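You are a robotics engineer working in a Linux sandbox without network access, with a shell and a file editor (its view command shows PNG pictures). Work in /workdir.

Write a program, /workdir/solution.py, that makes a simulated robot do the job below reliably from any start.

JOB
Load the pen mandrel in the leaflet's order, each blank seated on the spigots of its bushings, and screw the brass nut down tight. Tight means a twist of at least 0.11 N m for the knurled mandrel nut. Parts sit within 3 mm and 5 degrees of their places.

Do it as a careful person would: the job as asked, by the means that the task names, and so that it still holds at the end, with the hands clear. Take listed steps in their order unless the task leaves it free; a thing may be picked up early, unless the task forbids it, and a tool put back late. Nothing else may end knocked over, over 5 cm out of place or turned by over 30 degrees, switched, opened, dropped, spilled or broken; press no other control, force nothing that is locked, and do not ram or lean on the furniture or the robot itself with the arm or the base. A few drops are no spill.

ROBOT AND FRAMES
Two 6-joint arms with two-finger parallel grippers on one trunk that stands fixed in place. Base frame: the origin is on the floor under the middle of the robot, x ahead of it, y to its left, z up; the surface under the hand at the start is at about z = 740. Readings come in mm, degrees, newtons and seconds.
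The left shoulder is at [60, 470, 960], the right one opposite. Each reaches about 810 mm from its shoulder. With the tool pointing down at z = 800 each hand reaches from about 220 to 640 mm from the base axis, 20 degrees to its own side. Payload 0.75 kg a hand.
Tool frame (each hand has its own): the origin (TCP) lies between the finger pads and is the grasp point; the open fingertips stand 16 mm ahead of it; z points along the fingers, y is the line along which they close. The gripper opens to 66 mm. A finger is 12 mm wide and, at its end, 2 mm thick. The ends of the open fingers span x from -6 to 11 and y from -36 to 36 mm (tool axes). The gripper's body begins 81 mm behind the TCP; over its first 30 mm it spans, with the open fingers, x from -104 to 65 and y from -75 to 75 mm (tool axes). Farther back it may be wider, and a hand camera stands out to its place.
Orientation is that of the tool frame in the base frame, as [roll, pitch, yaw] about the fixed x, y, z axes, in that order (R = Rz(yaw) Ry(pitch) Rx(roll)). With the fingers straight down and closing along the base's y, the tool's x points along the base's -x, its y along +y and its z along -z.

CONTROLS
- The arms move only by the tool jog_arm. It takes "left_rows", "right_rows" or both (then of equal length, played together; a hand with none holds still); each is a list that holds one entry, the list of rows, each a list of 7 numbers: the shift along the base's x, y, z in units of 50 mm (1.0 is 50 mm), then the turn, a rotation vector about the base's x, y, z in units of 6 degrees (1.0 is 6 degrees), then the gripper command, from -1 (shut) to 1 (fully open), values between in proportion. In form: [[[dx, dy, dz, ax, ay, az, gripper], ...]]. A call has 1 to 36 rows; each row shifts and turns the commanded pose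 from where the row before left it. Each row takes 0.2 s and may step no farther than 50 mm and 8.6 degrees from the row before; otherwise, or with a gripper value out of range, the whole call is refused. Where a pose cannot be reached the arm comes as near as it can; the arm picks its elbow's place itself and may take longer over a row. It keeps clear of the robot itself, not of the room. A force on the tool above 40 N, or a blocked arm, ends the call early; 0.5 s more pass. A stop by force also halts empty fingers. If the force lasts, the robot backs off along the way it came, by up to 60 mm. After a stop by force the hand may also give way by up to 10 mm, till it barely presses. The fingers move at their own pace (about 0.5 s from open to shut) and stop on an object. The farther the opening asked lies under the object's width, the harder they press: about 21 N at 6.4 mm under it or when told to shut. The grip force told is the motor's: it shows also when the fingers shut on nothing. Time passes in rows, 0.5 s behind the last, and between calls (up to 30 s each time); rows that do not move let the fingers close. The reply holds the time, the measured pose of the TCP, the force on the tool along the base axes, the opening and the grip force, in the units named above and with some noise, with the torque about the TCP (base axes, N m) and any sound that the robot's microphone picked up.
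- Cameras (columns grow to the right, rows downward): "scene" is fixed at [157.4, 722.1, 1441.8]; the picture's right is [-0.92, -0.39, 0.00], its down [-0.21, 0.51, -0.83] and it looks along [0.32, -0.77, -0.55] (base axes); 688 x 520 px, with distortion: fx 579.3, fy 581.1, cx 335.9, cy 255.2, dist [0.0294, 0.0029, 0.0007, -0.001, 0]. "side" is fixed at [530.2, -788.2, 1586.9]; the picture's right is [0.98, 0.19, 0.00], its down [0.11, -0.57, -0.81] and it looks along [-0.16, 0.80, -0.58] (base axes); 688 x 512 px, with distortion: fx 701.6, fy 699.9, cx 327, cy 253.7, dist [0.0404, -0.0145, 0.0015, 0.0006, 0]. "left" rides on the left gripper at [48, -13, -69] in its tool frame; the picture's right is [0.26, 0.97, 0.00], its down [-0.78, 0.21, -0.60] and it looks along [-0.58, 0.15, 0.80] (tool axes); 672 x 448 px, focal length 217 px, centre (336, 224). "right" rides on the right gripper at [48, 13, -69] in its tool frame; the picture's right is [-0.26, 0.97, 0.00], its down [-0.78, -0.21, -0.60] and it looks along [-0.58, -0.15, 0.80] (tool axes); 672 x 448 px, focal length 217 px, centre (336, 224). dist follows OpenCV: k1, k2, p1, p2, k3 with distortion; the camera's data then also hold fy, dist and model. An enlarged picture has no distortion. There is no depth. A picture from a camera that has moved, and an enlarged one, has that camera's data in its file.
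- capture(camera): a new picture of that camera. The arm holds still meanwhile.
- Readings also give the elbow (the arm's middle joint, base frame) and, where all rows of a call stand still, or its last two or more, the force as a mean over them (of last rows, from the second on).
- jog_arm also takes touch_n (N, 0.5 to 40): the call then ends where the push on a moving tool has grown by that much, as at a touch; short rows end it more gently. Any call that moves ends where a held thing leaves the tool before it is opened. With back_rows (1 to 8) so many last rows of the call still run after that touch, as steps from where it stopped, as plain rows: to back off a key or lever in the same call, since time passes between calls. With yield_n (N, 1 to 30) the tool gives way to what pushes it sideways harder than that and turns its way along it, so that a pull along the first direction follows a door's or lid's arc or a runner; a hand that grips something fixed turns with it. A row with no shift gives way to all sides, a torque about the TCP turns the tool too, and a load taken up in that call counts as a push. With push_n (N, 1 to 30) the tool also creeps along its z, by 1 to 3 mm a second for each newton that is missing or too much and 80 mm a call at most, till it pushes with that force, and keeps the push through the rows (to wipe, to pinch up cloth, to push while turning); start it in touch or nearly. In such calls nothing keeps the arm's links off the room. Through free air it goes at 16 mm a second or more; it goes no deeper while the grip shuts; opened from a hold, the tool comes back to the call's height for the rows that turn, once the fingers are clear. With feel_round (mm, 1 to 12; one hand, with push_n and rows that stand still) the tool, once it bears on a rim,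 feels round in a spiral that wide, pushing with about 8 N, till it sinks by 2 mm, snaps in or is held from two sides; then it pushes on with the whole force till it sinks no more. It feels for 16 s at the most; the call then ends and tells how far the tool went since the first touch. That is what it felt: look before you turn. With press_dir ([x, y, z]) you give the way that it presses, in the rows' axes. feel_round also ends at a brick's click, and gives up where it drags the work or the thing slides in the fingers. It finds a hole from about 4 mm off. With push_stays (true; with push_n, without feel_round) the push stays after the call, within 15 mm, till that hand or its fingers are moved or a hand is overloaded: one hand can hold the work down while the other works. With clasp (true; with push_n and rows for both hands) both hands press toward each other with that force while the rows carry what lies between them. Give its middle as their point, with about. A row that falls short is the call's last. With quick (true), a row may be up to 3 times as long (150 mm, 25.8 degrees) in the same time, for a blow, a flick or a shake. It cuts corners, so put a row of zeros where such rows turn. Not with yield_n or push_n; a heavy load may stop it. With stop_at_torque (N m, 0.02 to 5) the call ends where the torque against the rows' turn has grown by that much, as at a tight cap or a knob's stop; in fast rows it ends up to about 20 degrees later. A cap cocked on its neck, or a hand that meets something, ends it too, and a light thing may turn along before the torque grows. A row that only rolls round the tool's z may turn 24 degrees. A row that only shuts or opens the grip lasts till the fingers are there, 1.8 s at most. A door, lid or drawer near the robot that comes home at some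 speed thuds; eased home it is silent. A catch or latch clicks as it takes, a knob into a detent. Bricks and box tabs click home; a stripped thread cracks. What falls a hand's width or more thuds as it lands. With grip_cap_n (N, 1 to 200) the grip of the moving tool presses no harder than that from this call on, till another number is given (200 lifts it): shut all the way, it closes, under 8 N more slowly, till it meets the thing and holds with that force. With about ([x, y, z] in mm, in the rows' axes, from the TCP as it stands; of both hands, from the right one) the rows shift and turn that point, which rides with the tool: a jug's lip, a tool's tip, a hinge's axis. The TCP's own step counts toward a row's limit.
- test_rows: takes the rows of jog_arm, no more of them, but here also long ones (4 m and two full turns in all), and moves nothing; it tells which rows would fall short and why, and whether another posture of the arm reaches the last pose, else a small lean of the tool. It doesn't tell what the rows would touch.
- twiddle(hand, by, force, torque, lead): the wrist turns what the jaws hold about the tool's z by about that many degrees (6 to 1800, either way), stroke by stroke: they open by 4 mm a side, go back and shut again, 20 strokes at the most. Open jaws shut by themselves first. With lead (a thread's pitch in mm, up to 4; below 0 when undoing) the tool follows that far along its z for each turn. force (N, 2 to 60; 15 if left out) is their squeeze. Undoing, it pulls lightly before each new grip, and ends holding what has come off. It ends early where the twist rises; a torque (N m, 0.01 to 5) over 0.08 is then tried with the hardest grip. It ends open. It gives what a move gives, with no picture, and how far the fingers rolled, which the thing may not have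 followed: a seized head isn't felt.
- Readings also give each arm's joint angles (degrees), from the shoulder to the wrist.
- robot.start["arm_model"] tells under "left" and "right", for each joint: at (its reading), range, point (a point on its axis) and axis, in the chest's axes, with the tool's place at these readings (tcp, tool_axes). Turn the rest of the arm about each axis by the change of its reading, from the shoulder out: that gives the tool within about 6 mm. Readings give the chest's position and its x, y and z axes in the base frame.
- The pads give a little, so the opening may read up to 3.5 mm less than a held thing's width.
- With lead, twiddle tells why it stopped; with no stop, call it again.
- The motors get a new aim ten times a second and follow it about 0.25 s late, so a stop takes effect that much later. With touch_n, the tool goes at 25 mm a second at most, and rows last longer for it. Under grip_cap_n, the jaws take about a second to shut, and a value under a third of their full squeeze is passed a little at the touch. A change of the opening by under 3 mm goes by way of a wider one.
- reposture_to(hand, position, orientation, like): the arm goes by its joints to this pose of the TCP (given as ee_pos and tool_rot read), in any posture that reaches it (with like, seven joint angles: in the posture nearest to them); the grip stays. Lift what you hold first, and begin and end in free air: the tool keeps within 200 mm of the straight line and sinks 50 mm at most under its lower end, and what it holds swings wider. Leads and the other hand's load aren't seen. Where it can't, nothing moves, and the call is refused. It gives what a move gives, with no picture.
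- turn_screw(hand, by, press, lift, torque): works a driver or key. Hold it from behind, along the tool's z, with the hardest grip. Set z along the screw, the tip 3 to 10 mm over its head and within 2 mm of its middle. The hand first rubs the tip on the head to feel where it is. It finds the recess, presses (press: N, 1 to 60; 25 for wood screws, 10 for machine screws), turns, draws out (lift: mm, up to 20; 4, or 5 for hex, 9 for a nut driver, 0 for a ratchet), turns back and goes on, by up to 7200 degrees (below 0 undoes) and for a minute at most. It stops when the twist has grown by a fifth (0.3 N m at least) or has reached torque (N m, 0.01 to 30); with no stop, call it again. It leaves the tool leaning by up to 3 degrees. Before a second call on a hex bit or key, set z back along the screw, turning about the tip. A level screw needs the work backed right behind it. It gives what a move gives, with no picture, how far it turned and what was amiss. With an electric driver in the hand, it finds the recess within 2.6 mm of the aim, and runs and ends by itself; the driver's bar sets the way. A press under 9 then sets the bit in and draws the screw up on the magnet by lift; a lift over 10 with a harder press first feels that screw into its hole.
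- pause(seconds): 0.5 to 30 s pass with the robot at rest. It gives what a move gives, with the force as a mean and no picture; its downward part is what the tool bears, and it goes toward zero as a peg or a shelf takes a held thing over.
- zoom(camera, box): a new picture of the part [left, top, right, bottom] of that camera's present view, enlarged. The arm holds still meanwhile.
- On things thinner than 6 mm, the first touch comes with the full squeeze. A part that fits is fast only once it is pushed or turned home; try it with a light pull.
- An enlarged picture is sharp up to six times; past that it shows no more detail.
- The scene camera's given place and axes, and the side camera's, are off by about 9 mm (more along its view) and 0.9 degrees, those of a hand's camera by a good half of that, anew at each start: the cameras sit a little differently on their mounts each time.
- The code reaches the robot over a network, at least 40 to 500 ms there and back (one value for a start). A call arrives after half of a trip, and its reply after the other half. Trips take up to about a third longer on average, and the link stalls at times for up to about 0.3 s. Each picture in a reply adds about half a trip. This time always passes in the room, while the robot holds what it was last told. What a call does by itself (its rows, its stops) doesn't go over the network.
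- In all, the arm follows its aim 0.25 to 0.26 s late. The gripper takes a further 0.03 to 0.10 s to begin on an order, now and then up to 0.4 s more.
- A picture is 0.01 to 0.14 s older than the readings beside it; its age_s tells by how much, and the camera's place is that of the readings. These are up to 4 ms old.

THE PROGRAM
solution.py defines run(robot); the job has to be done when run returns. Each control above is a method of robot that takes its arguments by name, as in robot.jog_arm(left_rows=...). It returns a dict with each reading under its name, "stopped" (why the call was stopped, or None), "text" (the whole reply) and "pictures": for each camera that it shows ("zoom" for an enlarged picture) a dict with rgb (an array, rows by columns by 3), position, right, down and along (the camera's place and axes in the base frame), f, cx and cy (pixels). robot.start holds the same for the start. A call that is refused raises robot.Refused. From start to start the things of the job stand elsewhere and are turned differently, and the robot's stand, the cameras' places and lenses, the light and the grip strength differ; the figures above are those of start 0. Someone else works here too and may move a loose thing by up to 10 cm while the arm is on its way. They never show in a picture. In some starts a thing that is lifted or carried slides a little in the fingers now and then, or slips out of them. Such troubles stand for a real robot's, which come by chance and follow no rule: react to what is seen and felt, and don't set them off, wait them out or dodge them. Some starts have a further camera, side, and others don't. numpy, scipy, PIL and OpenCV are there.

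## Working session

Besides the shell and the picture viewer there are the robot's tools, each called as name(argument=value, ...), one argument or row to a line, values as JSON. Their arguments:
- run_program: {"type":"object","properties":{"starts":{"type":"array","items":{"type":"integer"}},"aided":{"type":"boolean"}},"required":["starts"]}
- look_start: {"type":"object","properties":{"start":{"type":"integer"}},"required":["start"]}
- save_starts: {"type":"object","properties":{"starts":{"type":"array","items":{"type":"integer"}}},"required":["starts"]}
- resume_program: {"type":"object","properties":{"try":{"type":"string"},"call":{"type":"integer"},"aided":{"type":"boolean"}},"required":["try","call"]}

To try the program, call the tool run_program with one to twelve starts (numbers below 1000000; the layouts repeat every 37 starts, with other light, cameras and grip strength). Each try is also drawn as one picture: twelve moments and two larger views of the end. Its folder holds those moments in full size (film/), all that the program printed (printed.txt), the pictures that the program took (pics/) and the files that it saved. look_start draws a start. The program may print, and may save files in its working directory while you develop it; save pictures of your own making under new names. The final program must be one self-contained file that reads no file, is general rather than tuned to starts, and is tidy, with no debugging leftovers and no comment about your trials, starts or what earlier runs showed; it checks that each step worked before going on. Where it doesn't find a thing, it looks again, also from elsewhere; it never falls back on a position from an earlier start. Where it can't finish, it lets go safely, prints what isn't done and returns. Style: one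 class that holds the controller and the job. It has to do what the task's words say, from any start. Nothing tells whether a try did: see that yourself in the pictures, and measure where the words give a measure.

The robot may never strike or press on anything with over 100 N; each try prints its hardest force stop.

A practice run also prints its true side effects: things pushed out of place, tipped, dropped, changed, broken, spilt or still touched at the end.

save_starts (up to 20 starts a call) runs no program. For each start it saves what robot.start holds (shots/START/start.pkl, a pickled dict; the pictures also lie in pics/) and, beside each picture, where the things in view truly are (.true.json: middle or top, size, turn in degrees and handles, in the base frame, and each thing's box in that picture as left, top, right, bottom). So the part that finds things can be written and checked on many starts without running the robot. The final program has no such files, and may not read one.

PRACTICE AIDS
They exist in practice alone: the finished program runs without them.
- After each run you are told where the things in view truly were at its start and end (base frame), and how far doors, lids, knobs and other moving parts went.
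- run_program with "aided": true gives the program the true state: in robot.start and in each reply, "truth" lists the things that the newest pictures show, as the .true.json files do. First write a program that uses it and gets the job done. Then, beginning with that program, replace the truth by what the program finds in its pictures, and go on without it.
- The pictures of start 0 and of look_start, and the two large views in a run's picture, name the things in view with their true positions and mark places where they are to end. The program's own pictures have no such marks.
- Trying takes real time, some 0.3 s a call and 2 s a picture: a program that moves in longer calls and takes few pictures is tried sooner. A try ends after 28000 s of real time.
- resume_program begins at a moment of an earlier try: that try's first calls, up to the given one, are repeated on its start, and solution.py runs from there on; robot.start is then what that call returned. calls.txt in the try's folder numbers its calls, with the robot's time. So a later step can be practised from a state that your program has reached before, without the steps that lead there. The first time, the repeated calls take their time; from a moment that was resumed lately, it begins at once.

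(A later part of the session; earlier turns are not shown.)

View /workdir/m_scene0.png

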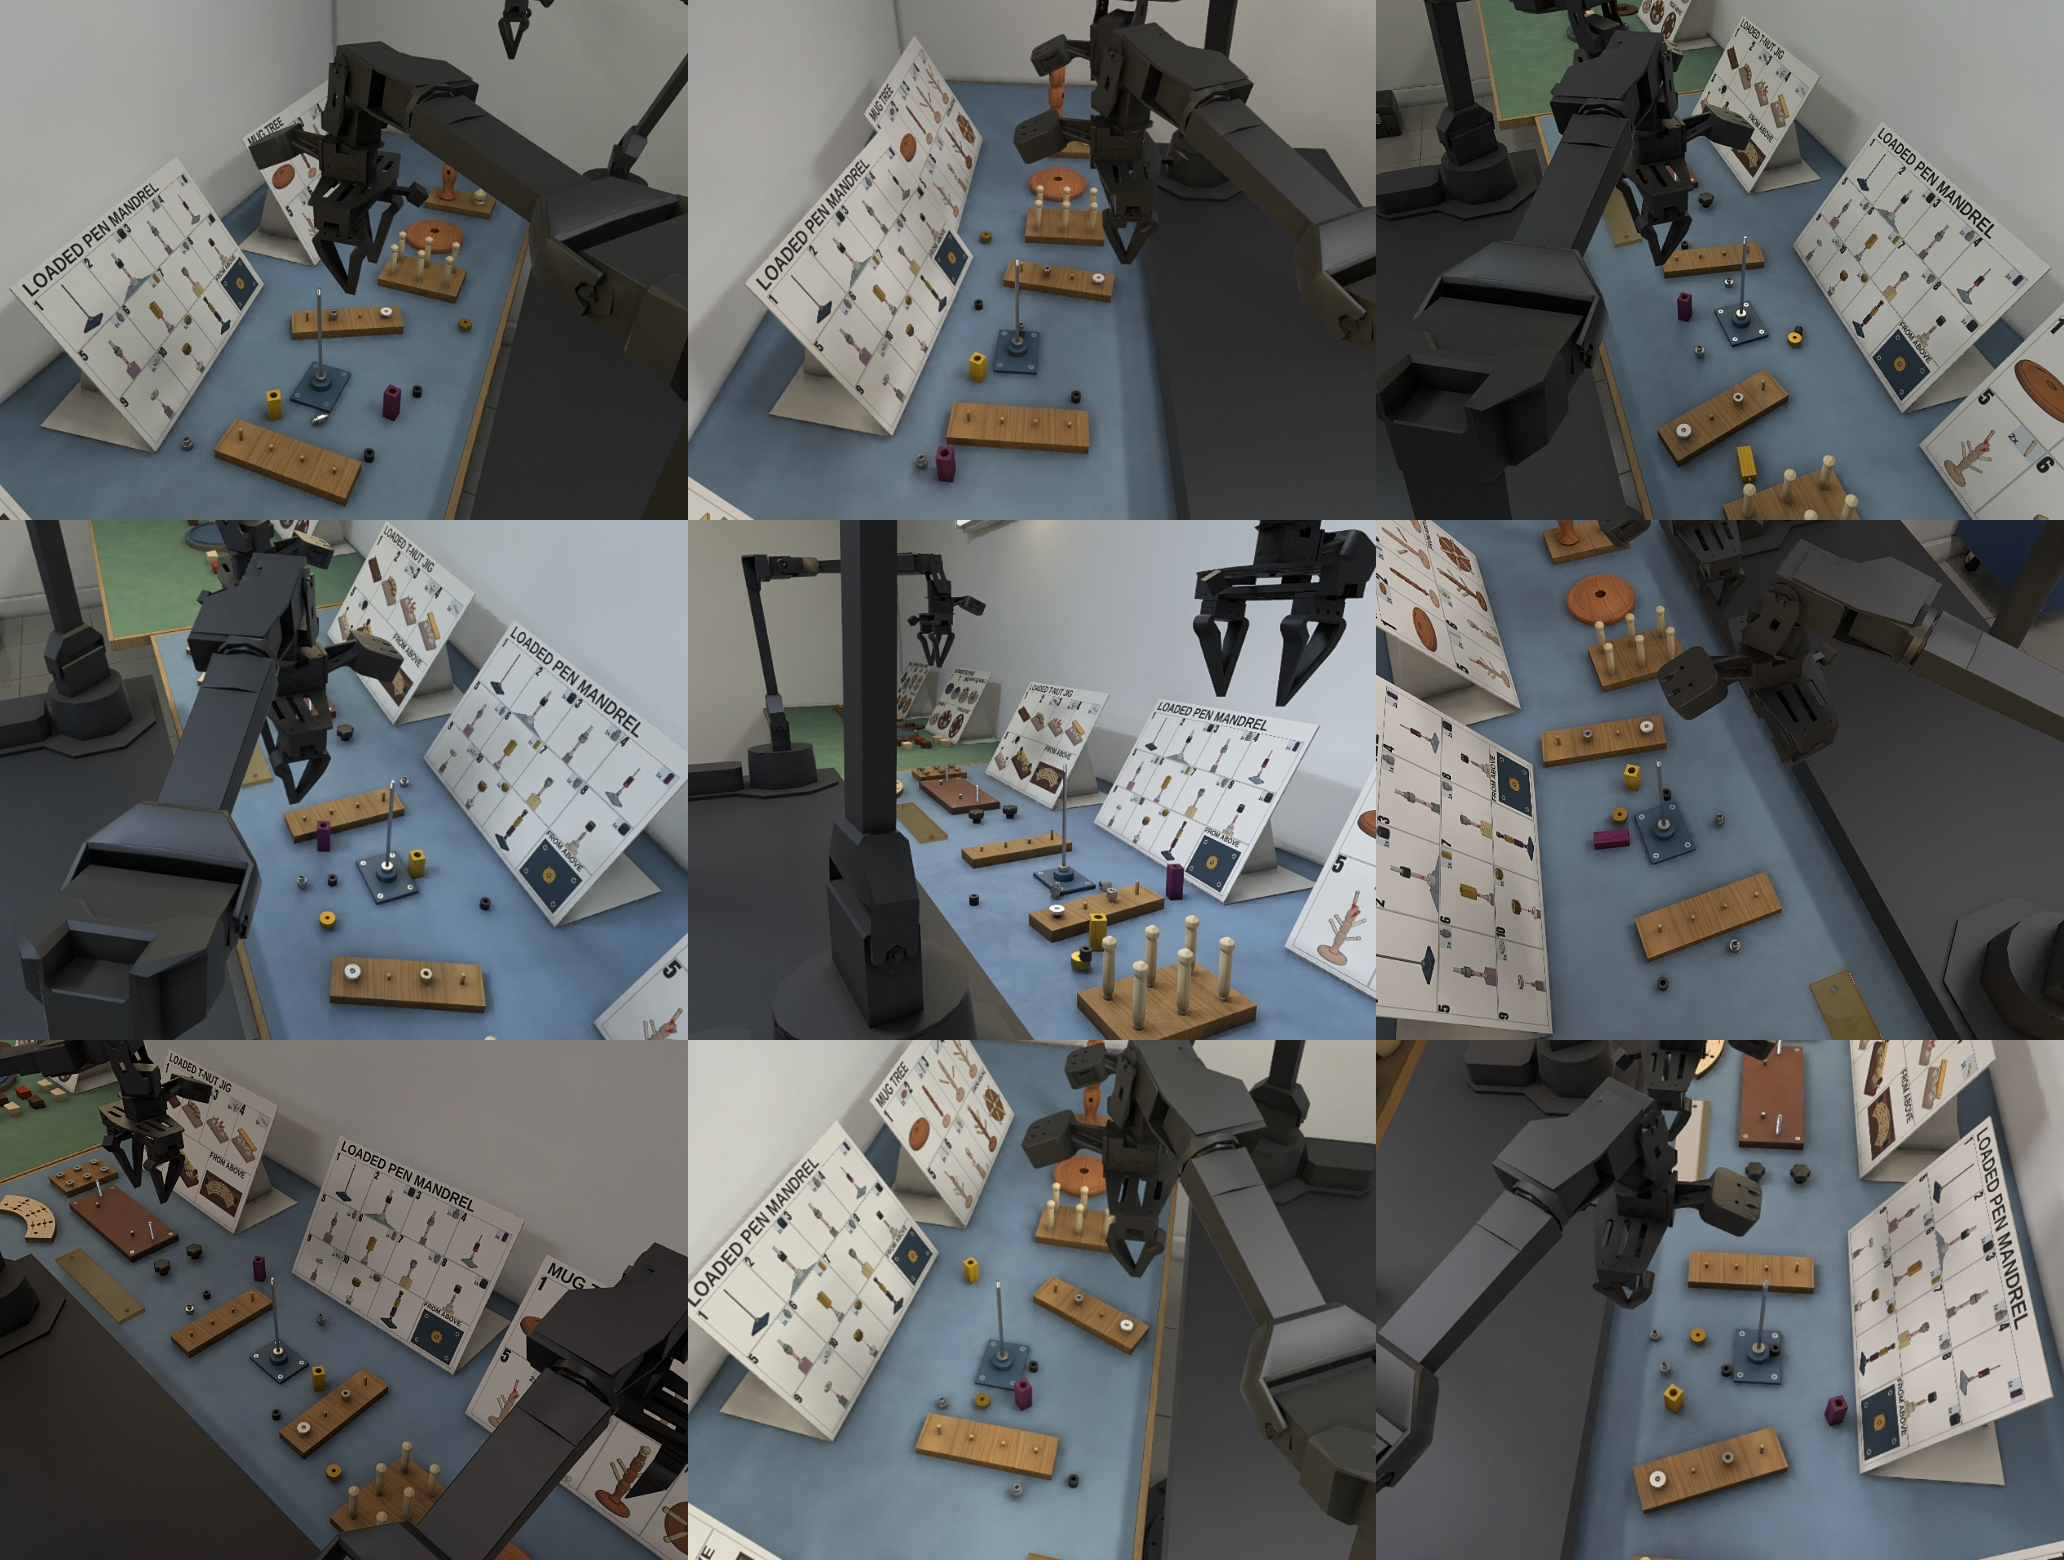

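```bash
cd /workdir; cat > truth_util.py <<'E'
import json
def truth(s):
    d={}
    for c in ['scene','side','left','right']:
        try: t=json.load(open(f'/workdir/shots/{s}/pics/000_{c}.true.json'))
        except Exception as e: continue
        for x in t['things']:
            d[(x['name'],tuple(x['centre']))]=x
    return [d[k] for k in sorted(d)]
E
python3 -c "
from truth_util import *
ab={'black spacer':'sp','end bushing':'eb','knurled mandrel nut':'nut','middle bushing':'mb','nylon washer':'w','purple pen blank':'P','yellow pen blank':'Y','left peg board':'LB','right peg board':'RB'}
names=set()
for s in range(37):
    o=[]
    for x in truth(s):
        names.add(x['name'])
        if x['name'] in ab and s>12:
            c=x['centre']
            f='' 
            if x['tilt']!=0: f+=' T%d'%x['tilt']
            if x['foot_top_z'][0]>741 and ab[x['name']]!='w' and x['tilt']!=180: f+=' Z%d'%x['foot_top_z'][0]
            o.append('%s(%d,%d%s)'%(ab[x['name']],c[0],c[1],f))
    if s>12: print(s,' '.join(o))
print(names)
"
```

```text
13 sp(257,-30) sp(276,274) eb(467,-93 T180) eb(478,-4) nut(461,-182) mb(467,60) w(372,-105) P(507,80) Y(366,-190)
14 sp(419,-110) sp(503,219) eb(235,217 T90) eb(347,-48 T180) nut(311,70) LB(370,255) mb(440,299) w(251,-41) P(502,349) RB(323,-46) Y(399,54)
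15 sp(519,279) sp(520,-152) eb(324,315) eb(364,-63 T180) nut(484,104) mb(235,127) w(268,-71) P(272,29) RB(340,-65) Y(213,-95 T90)
16 sp(351,41) sp(512,35) eb(449,-91 T180) eb(464,177 Z758) nut(469,-25) LB(392,177) mb(286,1) w(353,-91) P(238,211 T90) RB(425,-91) Y(251,-96)
17 sp(442,-199) sp(579,258) eb(586,-130 T180) eb(597,114) nut(354,-157) LB(533,170) mb(405,52) w(490,-128) P(620,262) Y(535,-211)
18 sp(343,-43) sp(413,75) eb(361,-192) eb(405,-284 T180) nut(483,-130) LB(383,20) mb(470,9 Z758) w(312,-307) P(283,-62) RB(381,-290) Y(337,-100)
19 sp(339,139) sp(424,-82) eb(402,-42 T180) eb(561,282) nut(531,-85) LB(483,220) mb(479,152 T90) w(307,-56) P(420,140) RB(378,-45) Y(507,-263)
20 sp(508,12 Z758) sp(508,207) eb(306,166) eb(450,9 T180) nut(433,-130) LB(433,270) mb(528,341) w(356,30) P(319,210) RB(426,14) Y(530,-55)
21 sp(394,203) sp(550,320) eb(504,107) eb(515,-26 T180) nut(488,-134) LB(433,270) mb(575,119) w(420,-33) P(466,342) Y(566,40)
22 sp(276,158) sp(448,65) eb(299,82) eb(396,-116 T180) nut(307,-6) LB(383,220) mb(454,318) w(302,-94) P(483,102) RB(372,-110) Y(336,121)
23 sp(242,114) sp(356,-166) eb(364,-43 T180) eb(490,68) nut(255,151) mb(370,193) w(268,-52) P(313,204) RB(340,-45) Y(304,17 T90)
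24 sp(233,204) sp(439,68) eb(330,184) eb(416,-30 T180) nut(321,59) LB(383,270) mb(491,349) w(320,-18) P(475,96) RB(392,-27) Y(349,-108)
25 sp(378,-152) sp(428,203) eb(413,306 Z758) eb(449,-39 T180) nut(475,-134) mb(472,63) w(353,-44) P(530,30) RB(425,-40) Y(523,178)
26 sp(290,-223) sp(476,-71) eb(365,-303 T180) eb(522,-52) nut(351,-219) mb(413,-37) w(273,-331) P(462,-152) RB(342,-310) Y(468,-214)
27 sp(435,121 Z758) sp(461,-135) eb(353,-46) eb(393,-184 T180) nut(520,58) LB(389,142) mb(297,207) w(297,-181) P(357,64) RB(369,-183) Y(292,34)
28 sp(305,89) sp(461,263) eb(329,209) eb(492,-181 T180) nut(408,-53) LB(433,170) mb(339,16) w(397,-166) P(523,222) RB(469,-177) Y(496,109)
29 sp(391,270) sp(503,-107) eb(358,-40 T180) eb(457,137) nut(258,96) LB(383,220) mb(450,174) w(262,-33) P(328,46) RB(334,-38) Y(447,-235)
30 sp(382,-116) sp(530,76) eb(380,209) eb(471,-16 T180) nut(546,178) mb(570,331) w(378,6) P(388,346) RB(448,-10) Y(311,-35)
31 sp(302,-248) sp(370,-34 Z748) eb(327,-131 T180) eb(509,150) nut(509,-83) LB(337,109) mb(473,64) w(232,-141) P(352,192 T90) RB(304,-133) Y(456,-319)
32 sp(360,94) sp(507,209) eb(401,-36 T180) eb(517,74) nut(269,186) LB(450,316) mb(561,339) w(310,-68) P(435,164 Z748) RB(378,-44) Y(376,-160)
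33 sp(302,127) sp(466,248) eb(376,-75 T180) eb(557,104) nut(373,-183) LB(355,228) mb(457,296) w(284,-100) P(327,91) RB(353,-81) Y(494,-14)
34 sp(285,-6) sp(525,75) eb(452,-112 T180) eb(466,306 T90) nut(285,98) LB(453,223) mb(522,-53) w(356,-114) P(327,98 T90) Y(376,-186 T90)
35 sp(330,73) sp(468,-107) eb(311,159) eb(449,-4 T180) nut(225,38) mb(269,313) w(356,-27) P(453,234) RB(426,-10) Y(506,207)
36 sp(334,-144) sp(428,301) eb(241,119) eb(388,-85 T180) nut(310,70) LB(383,220) mb(428,43 Z748) w(293,-83) P(503,68) RB(365,-84) Y(463,-212)
{'star knob', 'middle bushing', 'nylon washer', 'black spacer', 'purple pen blank', 'mug tree foot', 'right peg board', 'end bushing', 'amber pressure plate', 'post board', 'dowel board', 'knurled mandrel nut', 'left peg board', 'yellow pen blank', 'maple peg', 'mug tree post'}
```

```bash
cd /workdir; cat > solution.py <<'E'
import pickle, numpy as np
from PIL import Image
def run(robot):
    r=robot.zoom(camera='scene', box=[440,90,688,400])
    print(r.keys()); print(r['text'])
    print({k:v for k,v in r['pictures']['zoom'].items() if k!='rgb'}, r['pictures']['zoom']['rgb'].shape)
    r=robot.zoom(camera='scene', box=[450,140,560,230])
    r=robot.zoom(camera='scene', box=[550,160,660,250])
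    r=robot.zoom(camera='scene', box=[430,200,540,290])
    r=robot.zoom(camera='scene', box=[520,220,630,310])
    r=robot.zoom(camera='scene', box=[410,250,520,340])
    r=robot.capture(camera='left')
    print(r['text']); print(r.get('truth'))
    print([m for m in dir(robot)])
E
```

```text
(no output)
```

run_program(
  starts=[4],
  aided=true,
)

```text
start 4: the program ran to its end; ended at 1 s after 7 calls; force stops 0; side effects: none; picture: runs/003_start4/film.png
truly, at the start (base frame, mm): black spacer middle [286.0, -42.0, 747.0], turned 164.0 degrees; end bushing middle [496.0, -82.0, 747.0], turned 86.0 degrees; purple pen blank middle [575.0, -154.0, 766.0], turned 73.0 degrees; middle bushing middle [408.0, -77.0, 753.0], turned -99.0 degrees; yellow pen blank middle [386.0, -233.0, 762.0], turned 65.0 degrees; end bushing middle [458.0, -156.0, 767.0], turned -85.0 degrees; black spacer middle [344.0, -273.0, 763.0], turned -175.0 degrees; nylon washer middle [363.0, -165.0, 768.0], turned -85.0 degrees; knurled mandrel nut middle [341.0, -265.0, 748.0], turned 80.0 degrees; maple peg middle [433.0, -407.0, 784.0], turned -90.0 degrees; maple peg middle [378.0, -407.0, 784.0], turned -90.0 degrees; maple peg middle [433.0, -353.0, 784.0], turned -90.0 degrees; maple peg middle [378.0, -353.0, 784.0], turned -90.0 degrees; maple peg middle [323.0, -407.0, 784.0], turned -90.0 degrees; maple peg middle [323.0, -353.0, 784.0], turned -90.0 degrees; dowel board middle [378.0, -380.0, 749.0], turned -90.0 degrees
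truly, at the end (base frame, mm): black spacer middle [286.0, -42.0, 747.0], turned 164.0 degrees; end bushing middle [496.0, -82.0, 747.0], turned 86.0 degrees; purple pen blank middle [575.0, -154.0, 766.0], turned 73.0 degrees; middle bushing middle [408.0, -77.0, 753.0], turned -99.0 degrees; yellow pen blank middle [386.0, -233.0, 762.0], turned 65.0 degrees; end bushing middle [458.0, -156.0, 767.0], turned -85.0 degrees; black spacer middle [344.0, -273.0, 763.0], turned -175.0 degrees; nylon washer middle [363.0, -165.0, 768.0], turned -85.0 degrees; knurled mandrel nut middle [341.0, -265.0, 748.0], turned 80.0 degrees; maple peg middle [433.0, -407.0, 784.0], turned -90.0 degrees; maple peg middle [378.0, -407.0, 784.0], turned -90.0 degrees; maple peg middle [433.0, -353.0, 784.0], turned -90.0 degrees; maple peg middle [378.0, -353.0, 784.0], turned -90.0 degrees; maple peg middle [323.0, -407.0, 784.0], turned -90.0 degrees; maple peg middle [323.0, -353.0, 784.0], turned -90.0 degrees; dowel board middle [378.0, -380.0, 749.0], turned -90.0 degrees
'tilt': 90, 'foot_top_z': [737.0, 757.0]}, {'name': 'purple pen blank', 'centre': [575.0, -154.0, 766.0], 'size': [20.0, 20.0, 52.0], 'yaw': 73.0, 'tilt': 0, 'foot_top_z': [740.0, 792.0]}, {'name': 'middle bushing', 'centre': [408.0, -77.0, 753.0], 'size': [16.0, 16.0, 25.0], 'yaw': -99.0, 'tilt': 23, 'foot_top_z': [738.0, 769.0]}, {'name': 'yellow pen blank', 'centre': [386.0, -233.0, 762.0], 'size': [20.0, 20.0, 44.0], 'yaw': 65.0, 'tilt': 0, 'foot_top_z': [740.0, 784.0]}, {'name': 'end bushing', 'centre': [458.0, -156.0, 767.0], 'size': [16.0, 16.0, 18.0], 'yaw': -85.0, 'tilt': 180, 'foot_top_z': [758.0, 776.0]}, {'name': 'black spacer', 'centre': [344.0, -273.0, 763.0], 'size': [15.0, 15.0, 14.0], 'yaw': -175.0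, 'tilt': 0, 'foot_top_z': [756.0, 770.0]}, {'name': 'nylon washer', 'centre': [363.0, -165.0, 768.0], 'size': [21.0, 21.0, 5.0], 'yaw': -85.0, 'tilt': 0, 'foot_top_z': [766.0, 771.0]}, {'name': 'knurled mandrel nut', 'centre': [341.0, -265.0, 748.0], 'size': [24.0, 24.0, 16.0], 'yaw': 80.0, 'tilt': 0, 'foot_top_z': [740.0, 756.0]}, {'name': 'maple peg', 'centre': [433.0, -407.0, 784.0], 'size': [16.0, 16.0, 89.0], 'yaw': -90.0, 'tilt': 0, 'foot_top_z': [740.0, 829.0]}, {'name': 'maple peg', 'centre': [378.0, -407.0, 784.0], 'size': [16.0, 16.0, 89.0], 'yaw': -90.0, 'tilt': 0, 'foot_top_z': [740.0, 829.0]}, {'name': 'maple peg', 'centre': [433.0, -353.0, 784.0], 'size': [16.0, 16.0, 89.0], 'yaw': -90.0, 'tilt': 0, 'foot_top_z': [740.0, 829.0]}, {'name': 'maple peg', 'centre': [378.0, -353.0, 784.0], 'size': [16.0, 16.0, 89.0], 'yaw': -90.0, 'tilt': 0, 'foot_top_z': [740.0, 829.0]}, {'name': 'maple peg', 'centre': [323.0, -407.0, 784.0], 'size': [16.0, 16.0, 89.0], 'yaw': -90.0, 'tilt': 0, 'foot_top_z': [740.0, 829.0]}, {'name': 'maple peg', 'centre': [323.0, -353.0, 784.0], 'size': [16.0, 16.0, 89.0], 'yaw': -90.0, 'tilt': 0, 'foot_top_z': [740.0, 829.0]}, {'name': 'dowel board', 'centre': [378.0, -380.0, 749.0], 'size': [100.0, 160.0, 18.0], 'yaw': -90.0, 'tilt': 0, 'foot_top_z': [740.0, 758.0]}]
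['Refused', '__class__', '__delattr__', '__dict__', '__dir__', '__doc__', '__eq__', '__firstlineno__', '__format__', '__ge__', '__getattr__', '__getattribute__', '__getstate__', '__gt__', '__hash__', '__init__', '__init_subclass__', '__le__', '__lt__', '__module__', '__ne__', '__new__', '__reduce__', '__reduce_ex__', '__repr__', '__setattr__', '__sizeof__', '__static_attributes__', '__str__', '__subclasshook__', '__weakref__', '_answer', '_n', 'start']
```

```bash
cd /workdir; ls -R runs/003_start4 | head -50; cat runs/003_start4/calls.txt; head -c 1500 runs/003_start4/printed.txt; python3 -c "
import cv2,numpy as np,glob
fs=sorted(glob.glob('runs/003_start4/pics/*zoom.png')); print(fs)
ims=[cv2.imread(f) for f in fs]; print([i.shape for i in ims])
ims=[cv2.resize(i,(660,540)) for i in ims]
cv2.imwrite('m.png',np.vstack([np.hstack(ims[:3]),np.hstack(ims[3:6])]))
"
```

```text
runs/003_start4:
calls.txt
film
film.png
pics
printed.txt
solution.py

runs/003_start4/film:
00_0s.png
01_0s.png
02_0s.png
03_0s.png
04_0s.png
05_0s.png
06_1s.png
07_1s.png
08_1s.png
09_1s.png
10_1s.png
11_1s.png

runs/003_start4/pics:
000_left.json
000_left.png
000_right.json
000_right.png
000_scene.json
000_scene.png
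000_side.json
000_side.png
001_zoom.json
001_zoom.png
002_zoom.json
002_zoom.png
003_zoom.json
003_zoom.png
004_zoom.json
004_zoom.png
005_zoom.json
005_zoom.png
006_zoom.json
006_zoom.png
007_left.json
007_left.png
1 0.1 s zoom
2 0.3 s zoom
3 0.4 s zoom
4 0.6 s zoom
5 0.7 s zoom
6 0.8 s zoom
7 1.0 s capture
dict_keys(['stopped', 'text', '1.67 times; it has an f, cx and cy of its own', 'truth', 'pictures'])
1.67 times; it has an f, cx and cy of its own
{'position': array([   6.2, -801.3, 1136.4]), 'right': array([ 0.9047, -0.426 ,  0.    ]), 'down': array([-0.0934, -0.1982, -0.9757]), 'along': array([ 0.4157,  0.8827, -0.2191]), 'f': 986.4, 'cx': 99.6, 'cy': 275.0, 'age_s': 0.121} (516, 688, 3)
taken
[{'name': 'black spacer', 'centre': [286.0, -42.0, 747.0], 'size': [15.0, 15.0, 14.0], 'yaw': 164.0, 'tilt': 0, 'foot_top_z': [740.0, 754.0]}, {'name': 'end bushing', 'centre': [496.0, -82.0, 747.0], 'size': [16.0, 16.0, 18.0], 'yaw': 86.0, 'tilt': 90, 'foot_top_z': [737.0, 757.0]}, {'name': 'purple pen blank', 'centre': [575.0, -154.0, 766.0], 'size': [20.0, 20.0, 52.0], 'yaw': 73.0, 'tilt': 0, 'foot_top_z': [740.0, 792.0]}, {'name': 'middle bushing', 'centre': [408.0, -77.0, 753.0], 'size': [16.0, 16.0, 25.0], 'yaw': -99.0, 'tilt': 23, 'foot_top_z': [738.0, 769.0]}, {'name': 'yellow pen blank', 'centre': [386.0, -233.0, 762.0], 'size': [20.0, 20.0, 44.0], 'yaw': 65.0, 'tilt': 0, 'foot_top_z': [740.0, 784.0]}, {'name': 'end bushing', 'centre': [458.0, -156.0, 767.0], 'size': [16.0, 16.0, 18.0], 'yaw': -85.0, 'tilt': 180, 'foot_top_z': [758.0, 776.0]}, {'name': 'black spacer', 'centre': [344.0, -273.0, 763.0], 'size': [15.0, 15.0, 14.0], 'yaw': -175.0, 'tilt': 0, 'foot_top_z': [756.0, 770.0]}, {'name': 'nylon washer', 'centre': [363.0, -165.0, 768.0], 'size': [21.0, 21.0, 5.0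], 'yaw'['runs/003_start4/pics/001_zoom.png', 'runs/003_start4/pics/002_zoom.png', 'runs/003_start4/pics/003_zoom.png', 'runs/003_start4/pics/004_zoom.png', 'runs/003_start4/pics/005_zoom.png', 'runs/003_start4/pics/006_zoom.png']
[(516, 688, 3), (516, 688, 3), (516, 688, 3), (516, 688, 3), (516, 688, 3), (516, 688, 3)]
```

View /workdir/m.png

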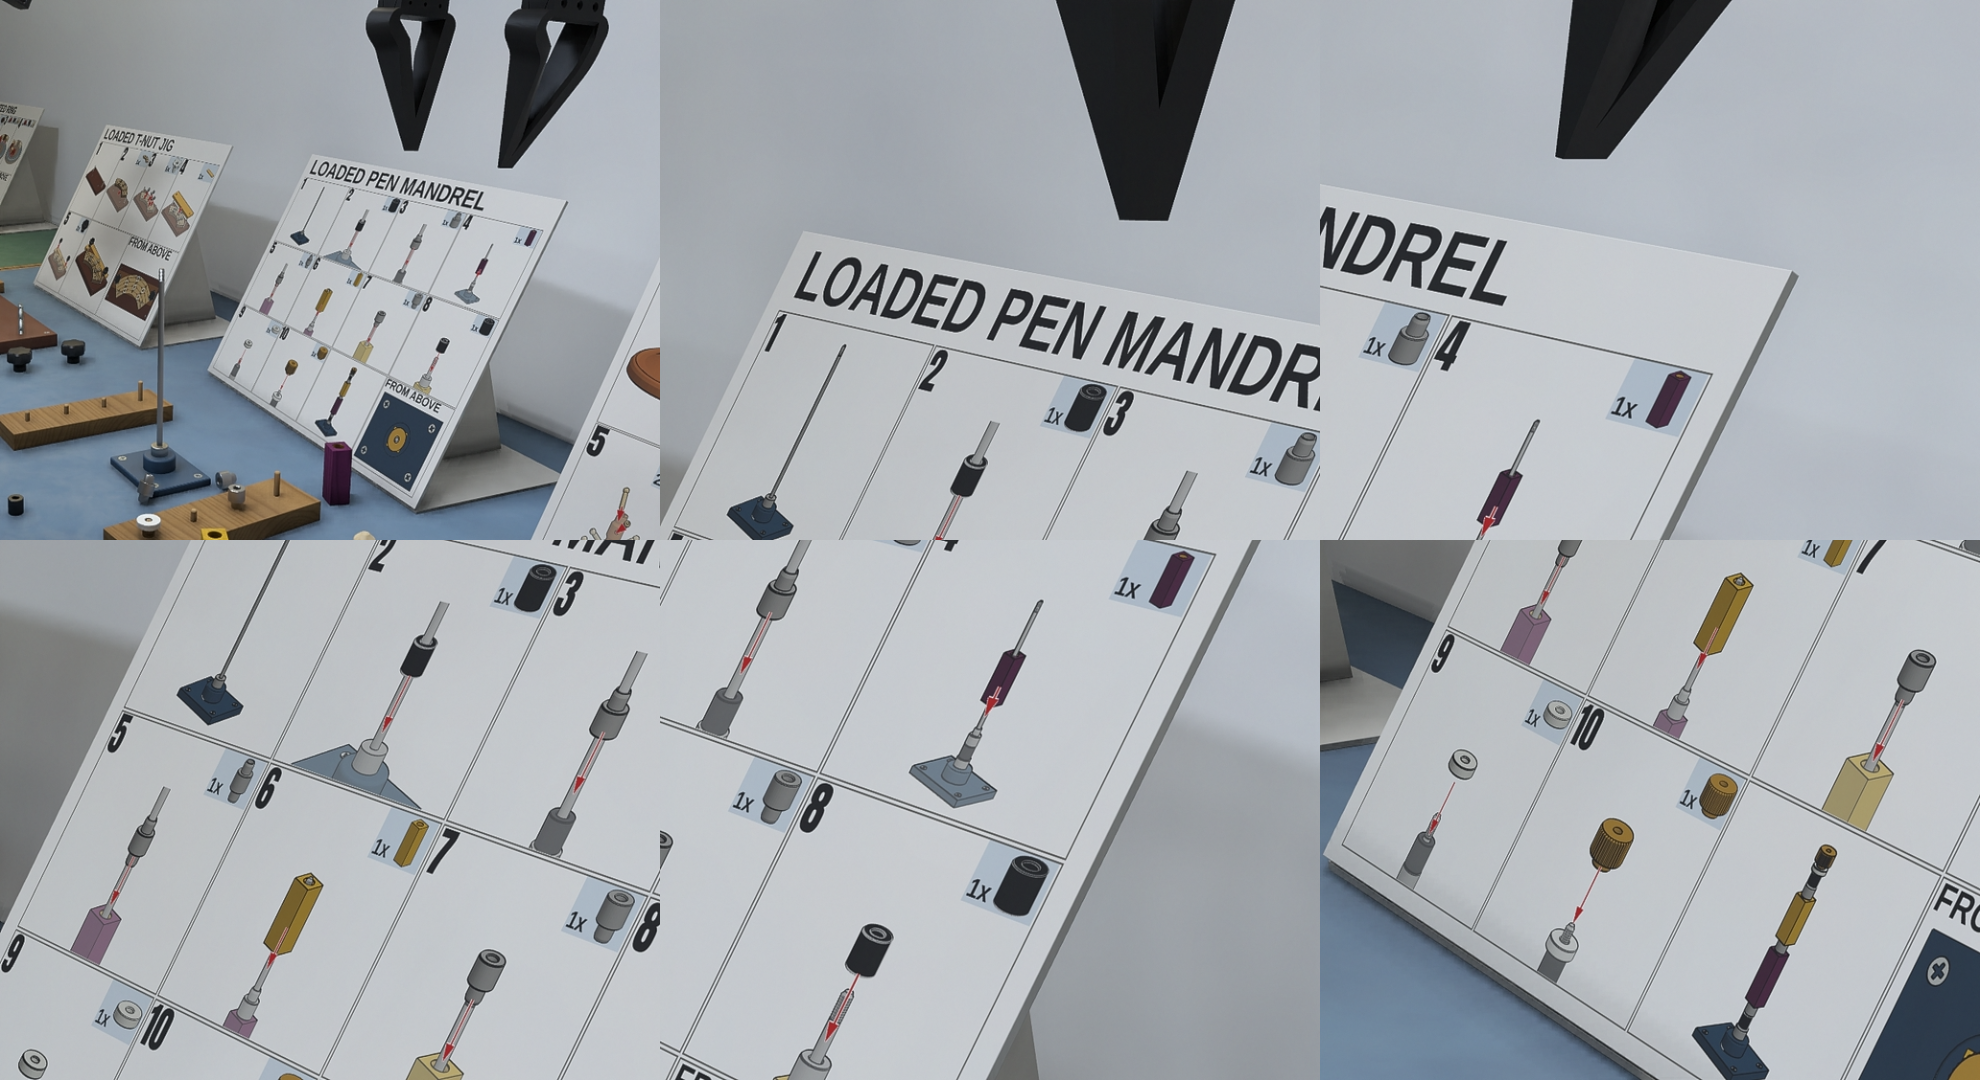

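```bash
cd /workdir; python3 -c "
import pickle,numpy as np
np.set_printoptions(precision=1,suppress=True,linewidth=200)
for s in range(37):
    st=pickle.load(open(f'shots/{s}/start.pkl','rb'))
    o=[]
    for h in ['left','right']:
        m=st['arm_model'][h]; p=np.array(m['point'])
        o.append('%s L %.0f %.0f %.0f'%(p[1],np.linalg.norm(p[3]-p[1]),np.linalg.norm(p[5]-p[3]),np.linalg.norm(np.array(m['tcp'])-p[5])))
    P=st['pictures']
    print(s,st['chest position'],o[0],o[1], np.array(st['left_ee_pos']).round(),np.array(st['right_ee_pos']).round(),P['scene']['position'].round(),round(P['scene']['f']),P['left']['f'],P['right']['f'],P['left']['rgb'].shape[:2], 'side' in P, [k for k in P['left'] if k=='dist'])
"
```

```text
0 [0.1, 0.2, 960.2] [ 60. 470.   0.] L 306 300 200 [  60. -470.    0.] L 306 300 200 [ 335.  252. 1094.] [ 300. -470. 1156.] [ 157.  722. 1442.] 579 217.2 217.2 (448, 672) True []
1 [-0.0, -0.2, 960.0] [ 60. 470.   0.] L 306 300 200 [  60. -470.    0.] L 306 300 200 [ 270.  105. 1092.] [ 266. -112. 1092.] [ 338.  650. 1482.] 601 217.2 217.2 (448, 672) True []
2 [0.0, 0.0, 960.1] [ 60. 470.   0.] L 306 300 200 [  60. -470.    0.] L 306 300 200 [ 262.  124. 1092.] [ 267. -110. 1092.] [ 150. -622. 1496.] 557 217.2 217.2 (448, 672) True []
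3 [-0.2, -0.1, 959.9] [ 60. 470.   0.] L 306 300 200 [  60. -470.    0.] L 306 300 200 [ 306.  179. 1093.] [ 275.  -86. 1091.] [ 155. -580. 1503.] 636 217.2 217.2 (448, 672) True []
4 [0.1, 0.0, 959.9] [ 60. 470.   0.] L 306 300 200 [  60. -470.    0.] L 306 300 200 [ 395.  468. 1087.] [ 421. -427. 1094.] [   6. -801. 1136.] 589 217.2 217.2 (448, 672) True []
5 [-0.0, 0.1, 959.9] [ 60. 470.   0.] L 306 300 200 [  60. -470.    0.] L 306 300 200 [ 303.  184. 1093.] [ 285.  -47. 1091.] [ 521.  530. 1633.] 652 217.2 217.2 (448, 672) True []
6 [0.0, 0.1, 960.1] [ 60. 470.   0.] L 306 300 200 [  60. -470.    0.] L 306 300 200 [ 277.  222. 1127.] [ 300. -470. 1156.] [ -99. -552. 1641.] 670 217.2 217.2 (448, 672) True []
7 [-0.1, 0.0, 959.9] [ 60. 470.   0.] L 306 300 200 [  60. -470.    0.] L 306 300 200 [ 267.  114. 1130.] [ 269. -106. 1092.] [ 272.  619. 1580.] 638 217.2 217.2 (448, 672) True []
8 [0.1, 0.1, 960.0] [ 60. 470.   0.] L 306 300 200 [  60. -470.    0.] L 306 300 200 [ 273.   98. 1092.] [ 258. -131. 1093.] [ 357. -543. 1650.] 696 217.2 217.2 (448, 672) True []
9 [0.0, -0.0, 960.0] [ 60. 470.   0.] L 306 300 200 [  60. -470.    0.] L 306 300 200 [ 306.  179. 1093.] [ 285.  -40. 1091.] [ 274. -673. 1426.] 638 217.2 217.2 (448, 672) True []
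10 [0.1, 0.0, 959.8] [ 60. 470.   0.] L 306 300 200 [  60. -470.    0.] L 306 300 200 [ 293.  199. 1093.] [ 281.  -63. 1091.] [ 444. -438. 1605.] 621 217.2 217.2 (448, 672) True []
11 [0.0, -0.2, 959.9] [ 60. 470.   0.] L 306 300 200 [  60. -470.    0.] L 306 300 200 [ 337.  380. 1148.] [ 301. -470. 1157.] [-282. -560. 1553.] 603 217.2 217.2 (448, 672) True []
12 [-0.1, 0.0, 960.1] [ 60. 470.   0.] L 306 300 200 [  60. -470.    0.] L 306 300 200 [ 298.  193. 1094.] [ 284.  -51. 1091.] [  70.  773. 1477.] 569 217.2 217.2 (448, 672) True []
13 [0.1, -0.1, 960.0] [ 60. 470.   0.] L 306 300 200 [  60. -470.    0.] L 306 300 200 [ 266.  116. 1092.] [ 315. -159. 1093.] [-110. -337. 1665.] 662 217.2 217.2 (448, 672) True []
14 [-0.0, -0.1, 960.0] [ 60. 470.   0.] L 306 300 200 [  60. -470.    0.] L 306 300 200 [ 341.  243. 1093.] [ 281.  -65. 1092.] [ 423. -537. 1415.] 524 217.2 217.2 (448, 672) True []
15 [-0.0, -0.2, 960.0] [ 60. 470.   0.] L 306 300 200 [  60. -470.    0.] L 306 300 200 [ 266.  115. 1120.] [ 266. -113. 1093.] [ 248. -623. 1500.] 630 217.2 217.2 (448, 672) True []
16 [0.0, -0.0, 960.0] [ 60. 470.   0.] L 306 300 200 [  60. -470.    0.] L 306 300 200 [ 303.  183. 1093.] [ 282.  -61. 1092.] [  24.  716. 1388.] 680 217.2 217.2 (448, 672) True []
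17 [-0.0, 0.0, 960.1] [ 60. 470.   0.] L 306 300 200 [  60. -470.    0.] L 306 300 200 [ 272.  100. 1092.] [ 271. -102. 1092.] [ 336. -543. 1594.] 607 217.2 217.2 (448, 672) True []
18 [0.0, -0.1, 960.2] [ 60. 470.   0.] L 306 300 200 [  60. -470.    0.] L 306 300 200 [ 277.   86. 1092.] [ 291. -202. 1117.] [ 135. -793. 1420.] 600 217.2 217.2 (448, 672) True []
19 [-0.1, -0.2, 960.0] [ 60. 470.   0.] L 306 300 200 [  60. -470.    0.] L 306 300 200 [ 271.  104. 1093.] [ 271. -101. 1113.] [ 274.  566. 1729.] 696 217.2 217.2 (448, 672) True []
20 [-0.0, 0.0, 960.0] [ 60. 470.   0.] L 306 300 200 [  60. -470.    0.] L 306 300 200 [ 307.  177. 1093.] [ 278.  -76. 1091.] [ 262.  665. 1586.] 660 217.2 217.2 (448, 672) True []
21 [0.1, -0.4, 959.9] [ 60. 470.   0.] L 306 300 200 [  60. -470.    0.] L 306 300 200 [ 310.  283. 1177.] [ 300. -470. 1156.] [-179.  427. 1511.] 681 217.2 217.2 (448, 672) True []
22 [0.2, 0.1, 960.1] [ 60. 470.   0.] L 306 300 200 [  60. -470.    0.] L 306 300 200 [ 336.  249. 1093.] [ 278.  -77. 1092.] [ 284. -546. 1471.] 598 217.2 217.2 (448, 672) True []
23 [-0.0, 0.2, 959.9] [ 60. 470.   0.] L 306 300 200 [  60. -470.    0.] L 306 300 200 [ 294.  198. 1124.] [ 279.  -73. 1092.] [ 684. -271. 1677.] 651 217.2 217.2 (448, 672) True []
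24 [0.1, 0.2, 960.1] [ 60. 470.   0.] L 306 300 200 [  60. -470.    0.] L 306 300 200 [ 305.  181. 1092.] [ 282.  -62. 1092.] [ 132.  726. 1574.] 690 217.2 217.2 (448, 672) True []
25 [-0.0, 0.0, 959.9] [ 60. 470.   0.] L 306 300 200 [  60. -470.    0.] L 306 300 200 [ 310.  170. 1093.] [ 282.  -63. 1092.] [ 491.  694. 1524.] 629 217.2 217.2 (448, 672) True []
26 [0.0, 0.0, 960.1] [ 60. 470.   0.] L 306 300 200 [  60. -470.    0.] L 306 300 200 [ 396.  469. 1087.] [ 396. -371. 1093.] [-302. -411. 1451.] 619 217.2 217.2 (448, 672) True []
27 [-0.1, 0.0, 960.0] [ 60. 470.   0.] L 306 300 200 [  60. -470.    0.] L 306 300 200 [ 268.  112. 1132.] [ 276.  -85. 1092.] [ 276. -537. 1593.] 696 217.2 217.2 (448, 672) True []
28 [-0.1, -0.3, 959.9] [ 60. 470.   0.] L 306 300 200 [  60. -470.    0.] L 306 300 200 [ 296.  195. 1093.] [ 285.  -42. 1091.] [ 127.  704. 1432.] 599 217.2 217.2 (448, 672) True []
29 [0.1, 0.0, 960.0] [ 60. 470.   0.] L 306 300 200 [  60. -470.    0.] L 306 300 200 [ 262.  126. 1093.] [ 275.  -89. 1092.] [ 410. -552. 1628.] 589 217.2 217.2 (448, 672) True []
30 [0.0, 0.1, 959.9] [ 60. 470.   0.] L 306 300 200 [  60. -470.    0.] L 306 300 200 [ 270.  231. 1149.] [ 287.  -31. 1091.] [ 664. -373. 1572.] 551 217.2 217.2 (448, 672) True []
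31 [-0.0, -0.2, 959.9] [ 60. 470.   0.] L 306 300 200 [  60. -470.    0.] L 306 300 200 [ 286.   46. 1091.] [ 278. -219. 1137.] [ 621.  494. 1516.] 574 217.2 217.2 (448, 672) True []
32 [0.1, -0.1, 960.1] [ 60. 470.   0.] L 306 300 200 [  60. -470.    0.] L 306 300 200 [ 295.  195. 1093.] [ 300. -470. 1156.] [ 760. -549. 1691.] 684 217.2 217.2 (448, 672) True []
33 [0.0, -0.0, 960.0] [ 60. 470.   0.] L 306 300 200 [  60. -470.    0.] L 306 300 200 [ 304.  182. 1093.] [ 273.  -96. 1092.] [ 477. -453. 1616.] 619 217.2 217.2 (448, 672) True []
34 [0.2, 0.1, 960.0] [ 60. 470.   0.] L 306 300 200 [  60. -470.    0.] L 306 300 200 [ 305.  182. 1093.] [ 263. -120. 1093.] [ 172. -611. 1481.] 573 217.2 217.2 (448, 672) True []
35 [0.1, 0.0, 959.9] [ 60. 470.   0.] L 306 300 200 [  60. -470.    0.] L 306 300 200 [ 294.  198. 1093.] [ 288.  -22. 1094.] [ 150.  834. 1490.] 647 217.2 217.2 (448, 672) True []
36 [0.0, -0.0, 960.1] [ 60. 470.   0.] L 306 300 200 [  60. -470.    0.] L 306 300 200 [ 314.  166. 1134.] [ 277.  -80. 1092.] [ 262. -481. 1622.] 615 217.2 217.2 (448, 672) True []
```

View /workdir/runs/003_start4/film.png

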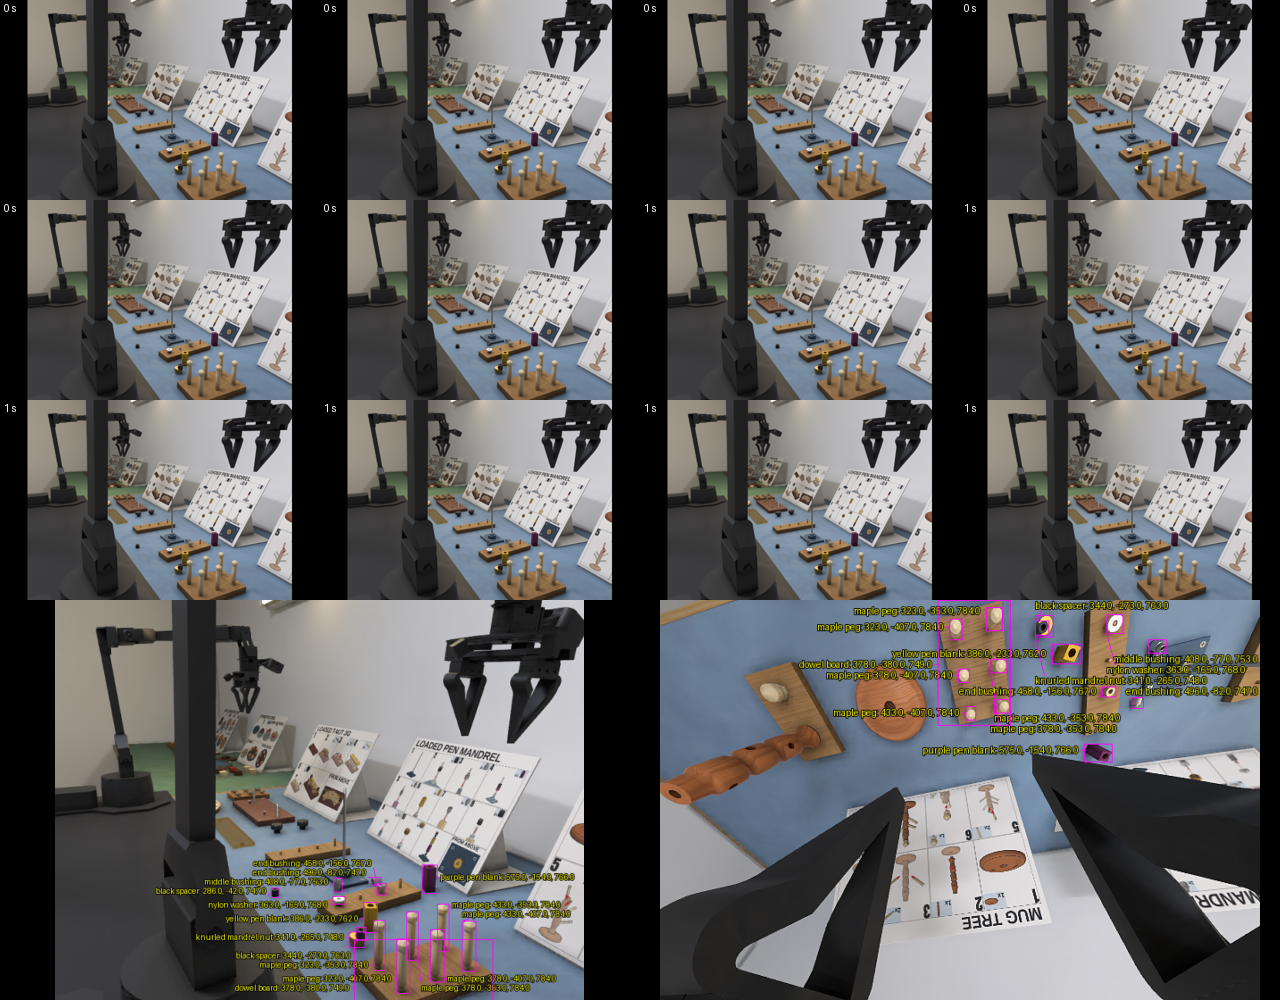

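```bash
mkdir -p /workdir/dev; cd /workdir; cat > dev/base.py <<'E'
import numpy as np, pickle, cv2
from scipy.spatial.transform import Rotation as Rot
np.set_printoptions(precision=2,suppress=True,linewidth=200)
def rpy(a): return Rot.from_euler('xyz',a,degrees=True).as_matrix()
def rv(v): return Rot.from_rotvec(np.radians(v)).as_matrix()
def logr(R): return np.degrees(Rot.from_matrix(R).as_rotvec())
DOWN=np.array([[-1.,0,0],[0,1,0],[0,0,-1]])
def orient(yaw,tilt=0,heading=None):
    """fingers down, turned by yaw; then leaning so that they point toward heading"""
    R=rv([0,0,yaw])@DOWN
    h=np.radians(yaw if heading is None else heading)
    return rv(tilt*np.array([np.sin(h),-np.cos(h),0]))@R
class Dev:
    def __init__(s,robot):
        s.robot=robot; s.last=robot.start; s.log=[]
        s.cmd={h:s.pose(h) for h in('left','right')}
        s.grip={'left':1.,'right':1.}
    def pose(s,h): return np.array(s.last[h+'_ee_pos']),rpy(s.last[h+'_tool_rot'])
    def q(s,h): return np.array(s.last[h+'_joint angles'])
    def call(s,name,**kw):
        r=getattr(s.robot,name)(**kw)
        if 'left_ee_pos' in r: s.last=r
        s.log.append((name,kw,{k:(v if k!='pictures' else {c:{a:b for a,b in p.items() if a!='rgb'} for c,p in v.items()}) for k,v in r.items()},{h:(s.cmd[h][0].copy(),s.cmd[h][1].copy()) for h in s.cmd}))
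        if 'truth' in r: s.truth=r['truth']
        return r
    def save(s): pickle.dump(s.log,open('log.pkl','wb'))
    def go(s,h,p,R=None,grip=None,step=25,turn=6,still=0,**kw):
        p0,R0=s.cmd[h]; p=np.array(p,float); R=R0 if R is None else R
        if grip is not None: s.grip[h]=grip
        d=p-p0; w=logr(R@R0.T)
        n=max(1,int(np.ceil(max(np.linalg.norm(d)/step,np.linalg.norm(w)/turn))))
        rows=[list(d/n/50)+list(w/n/6)+[s.grip[h]]]*n+[[0]*6+[s.grip[h]]]*still
        s.cmd[h]=(p,R)
        for i in range(0,len(rows),36):
            r=s.call('jog_arm',**{h+'_rows':[[list(map(float,x)) for x in rows[i:i+36]]]},**kw)
            if r['stopped']: print('STOP',r['stopped']); break
        return r
    def rep(s,h,tag=''):
        p,R=s.pose(h); c,Rc=s.cmd[h]
        print(tag,'t',s.last['t'],'p',p,'err',p-c,'rot',logr(R@Rc.T),'F',s.last[h+'_ft_force'],'w',s.last[h+'_width'],s.last[h+'_finger_force'],'q',s.q(h))
    def zoom(s,cam,c,z=6):
        W,H=(672,448) if cam in('left','right') else (688,516)
        w,h=W/z,H/z
        x=min(max(c[0]-w/2,0),W-w); y=min(max(c[1]-h/2,0),H-h)
        return s.call('zoom',camera=cam,box=[float(x),float(y),float(x+w),float(y+h)])['pictures']['zoom']
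    def cap(s,cam): return s.call('capture',camera=cam)['pictures'][cam]
def proj(p,X):
    d=np.asarray(X,float)-np.asarray(p['position'])
    z=d@np.asarray(p['along'])
    return np.stack([p['cx']+p['f']*(d@np.asarray(p['right']))/z,p['cy']+p.get('fy',p['f'])*(d@np.asarray(p['down']))/z],-1)
def ray(p,u):
    d=np.asarray(p['along'])+np.asarray(p['right'])*(u[0]-p['cx'])/p['f']+np.asarray(p['down'])*(u[1]-p['cy'])/p.get('fy',p['f'])
    return d/np.linalg.norm(d)
E
cat > solution.py <<'E'
import sys,os,time
print(os.getcwd(), os.listdir('.'), os.path.exists('/workdir/dev/base.py'), os.cpu_count())
sys.path.insert(0,'/workdir/dev')
from base import *
def run(robot):
    d=Dev(robot); h='left'
    d.rep(h,'start')
    t0=time.time()
    r=d.go(h,[350,160,1020],orient(-45)); d.rep(h,'a'); print(r['text']); print(list(r['pictures']), time.time()-t0)
    for k in range(2):
        d.go(h,d.cmd[h][0]); d.rep(h,'still')
    for ax in range(3):
        for st in [1,1,1,1,2,2,-1,-1,-1,-1,-2,-2,-2,-2]:
            p=d.cmd[h][0].copy(); p[ax]+=st
            d.go(h,p); d.rep(h,'ax%d %d'%(ax,st))
    print(time.time()-t0)
    d.cap(h)
    print(time.time()-t0)
    d.save()
E
```

```text
(no output)
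```

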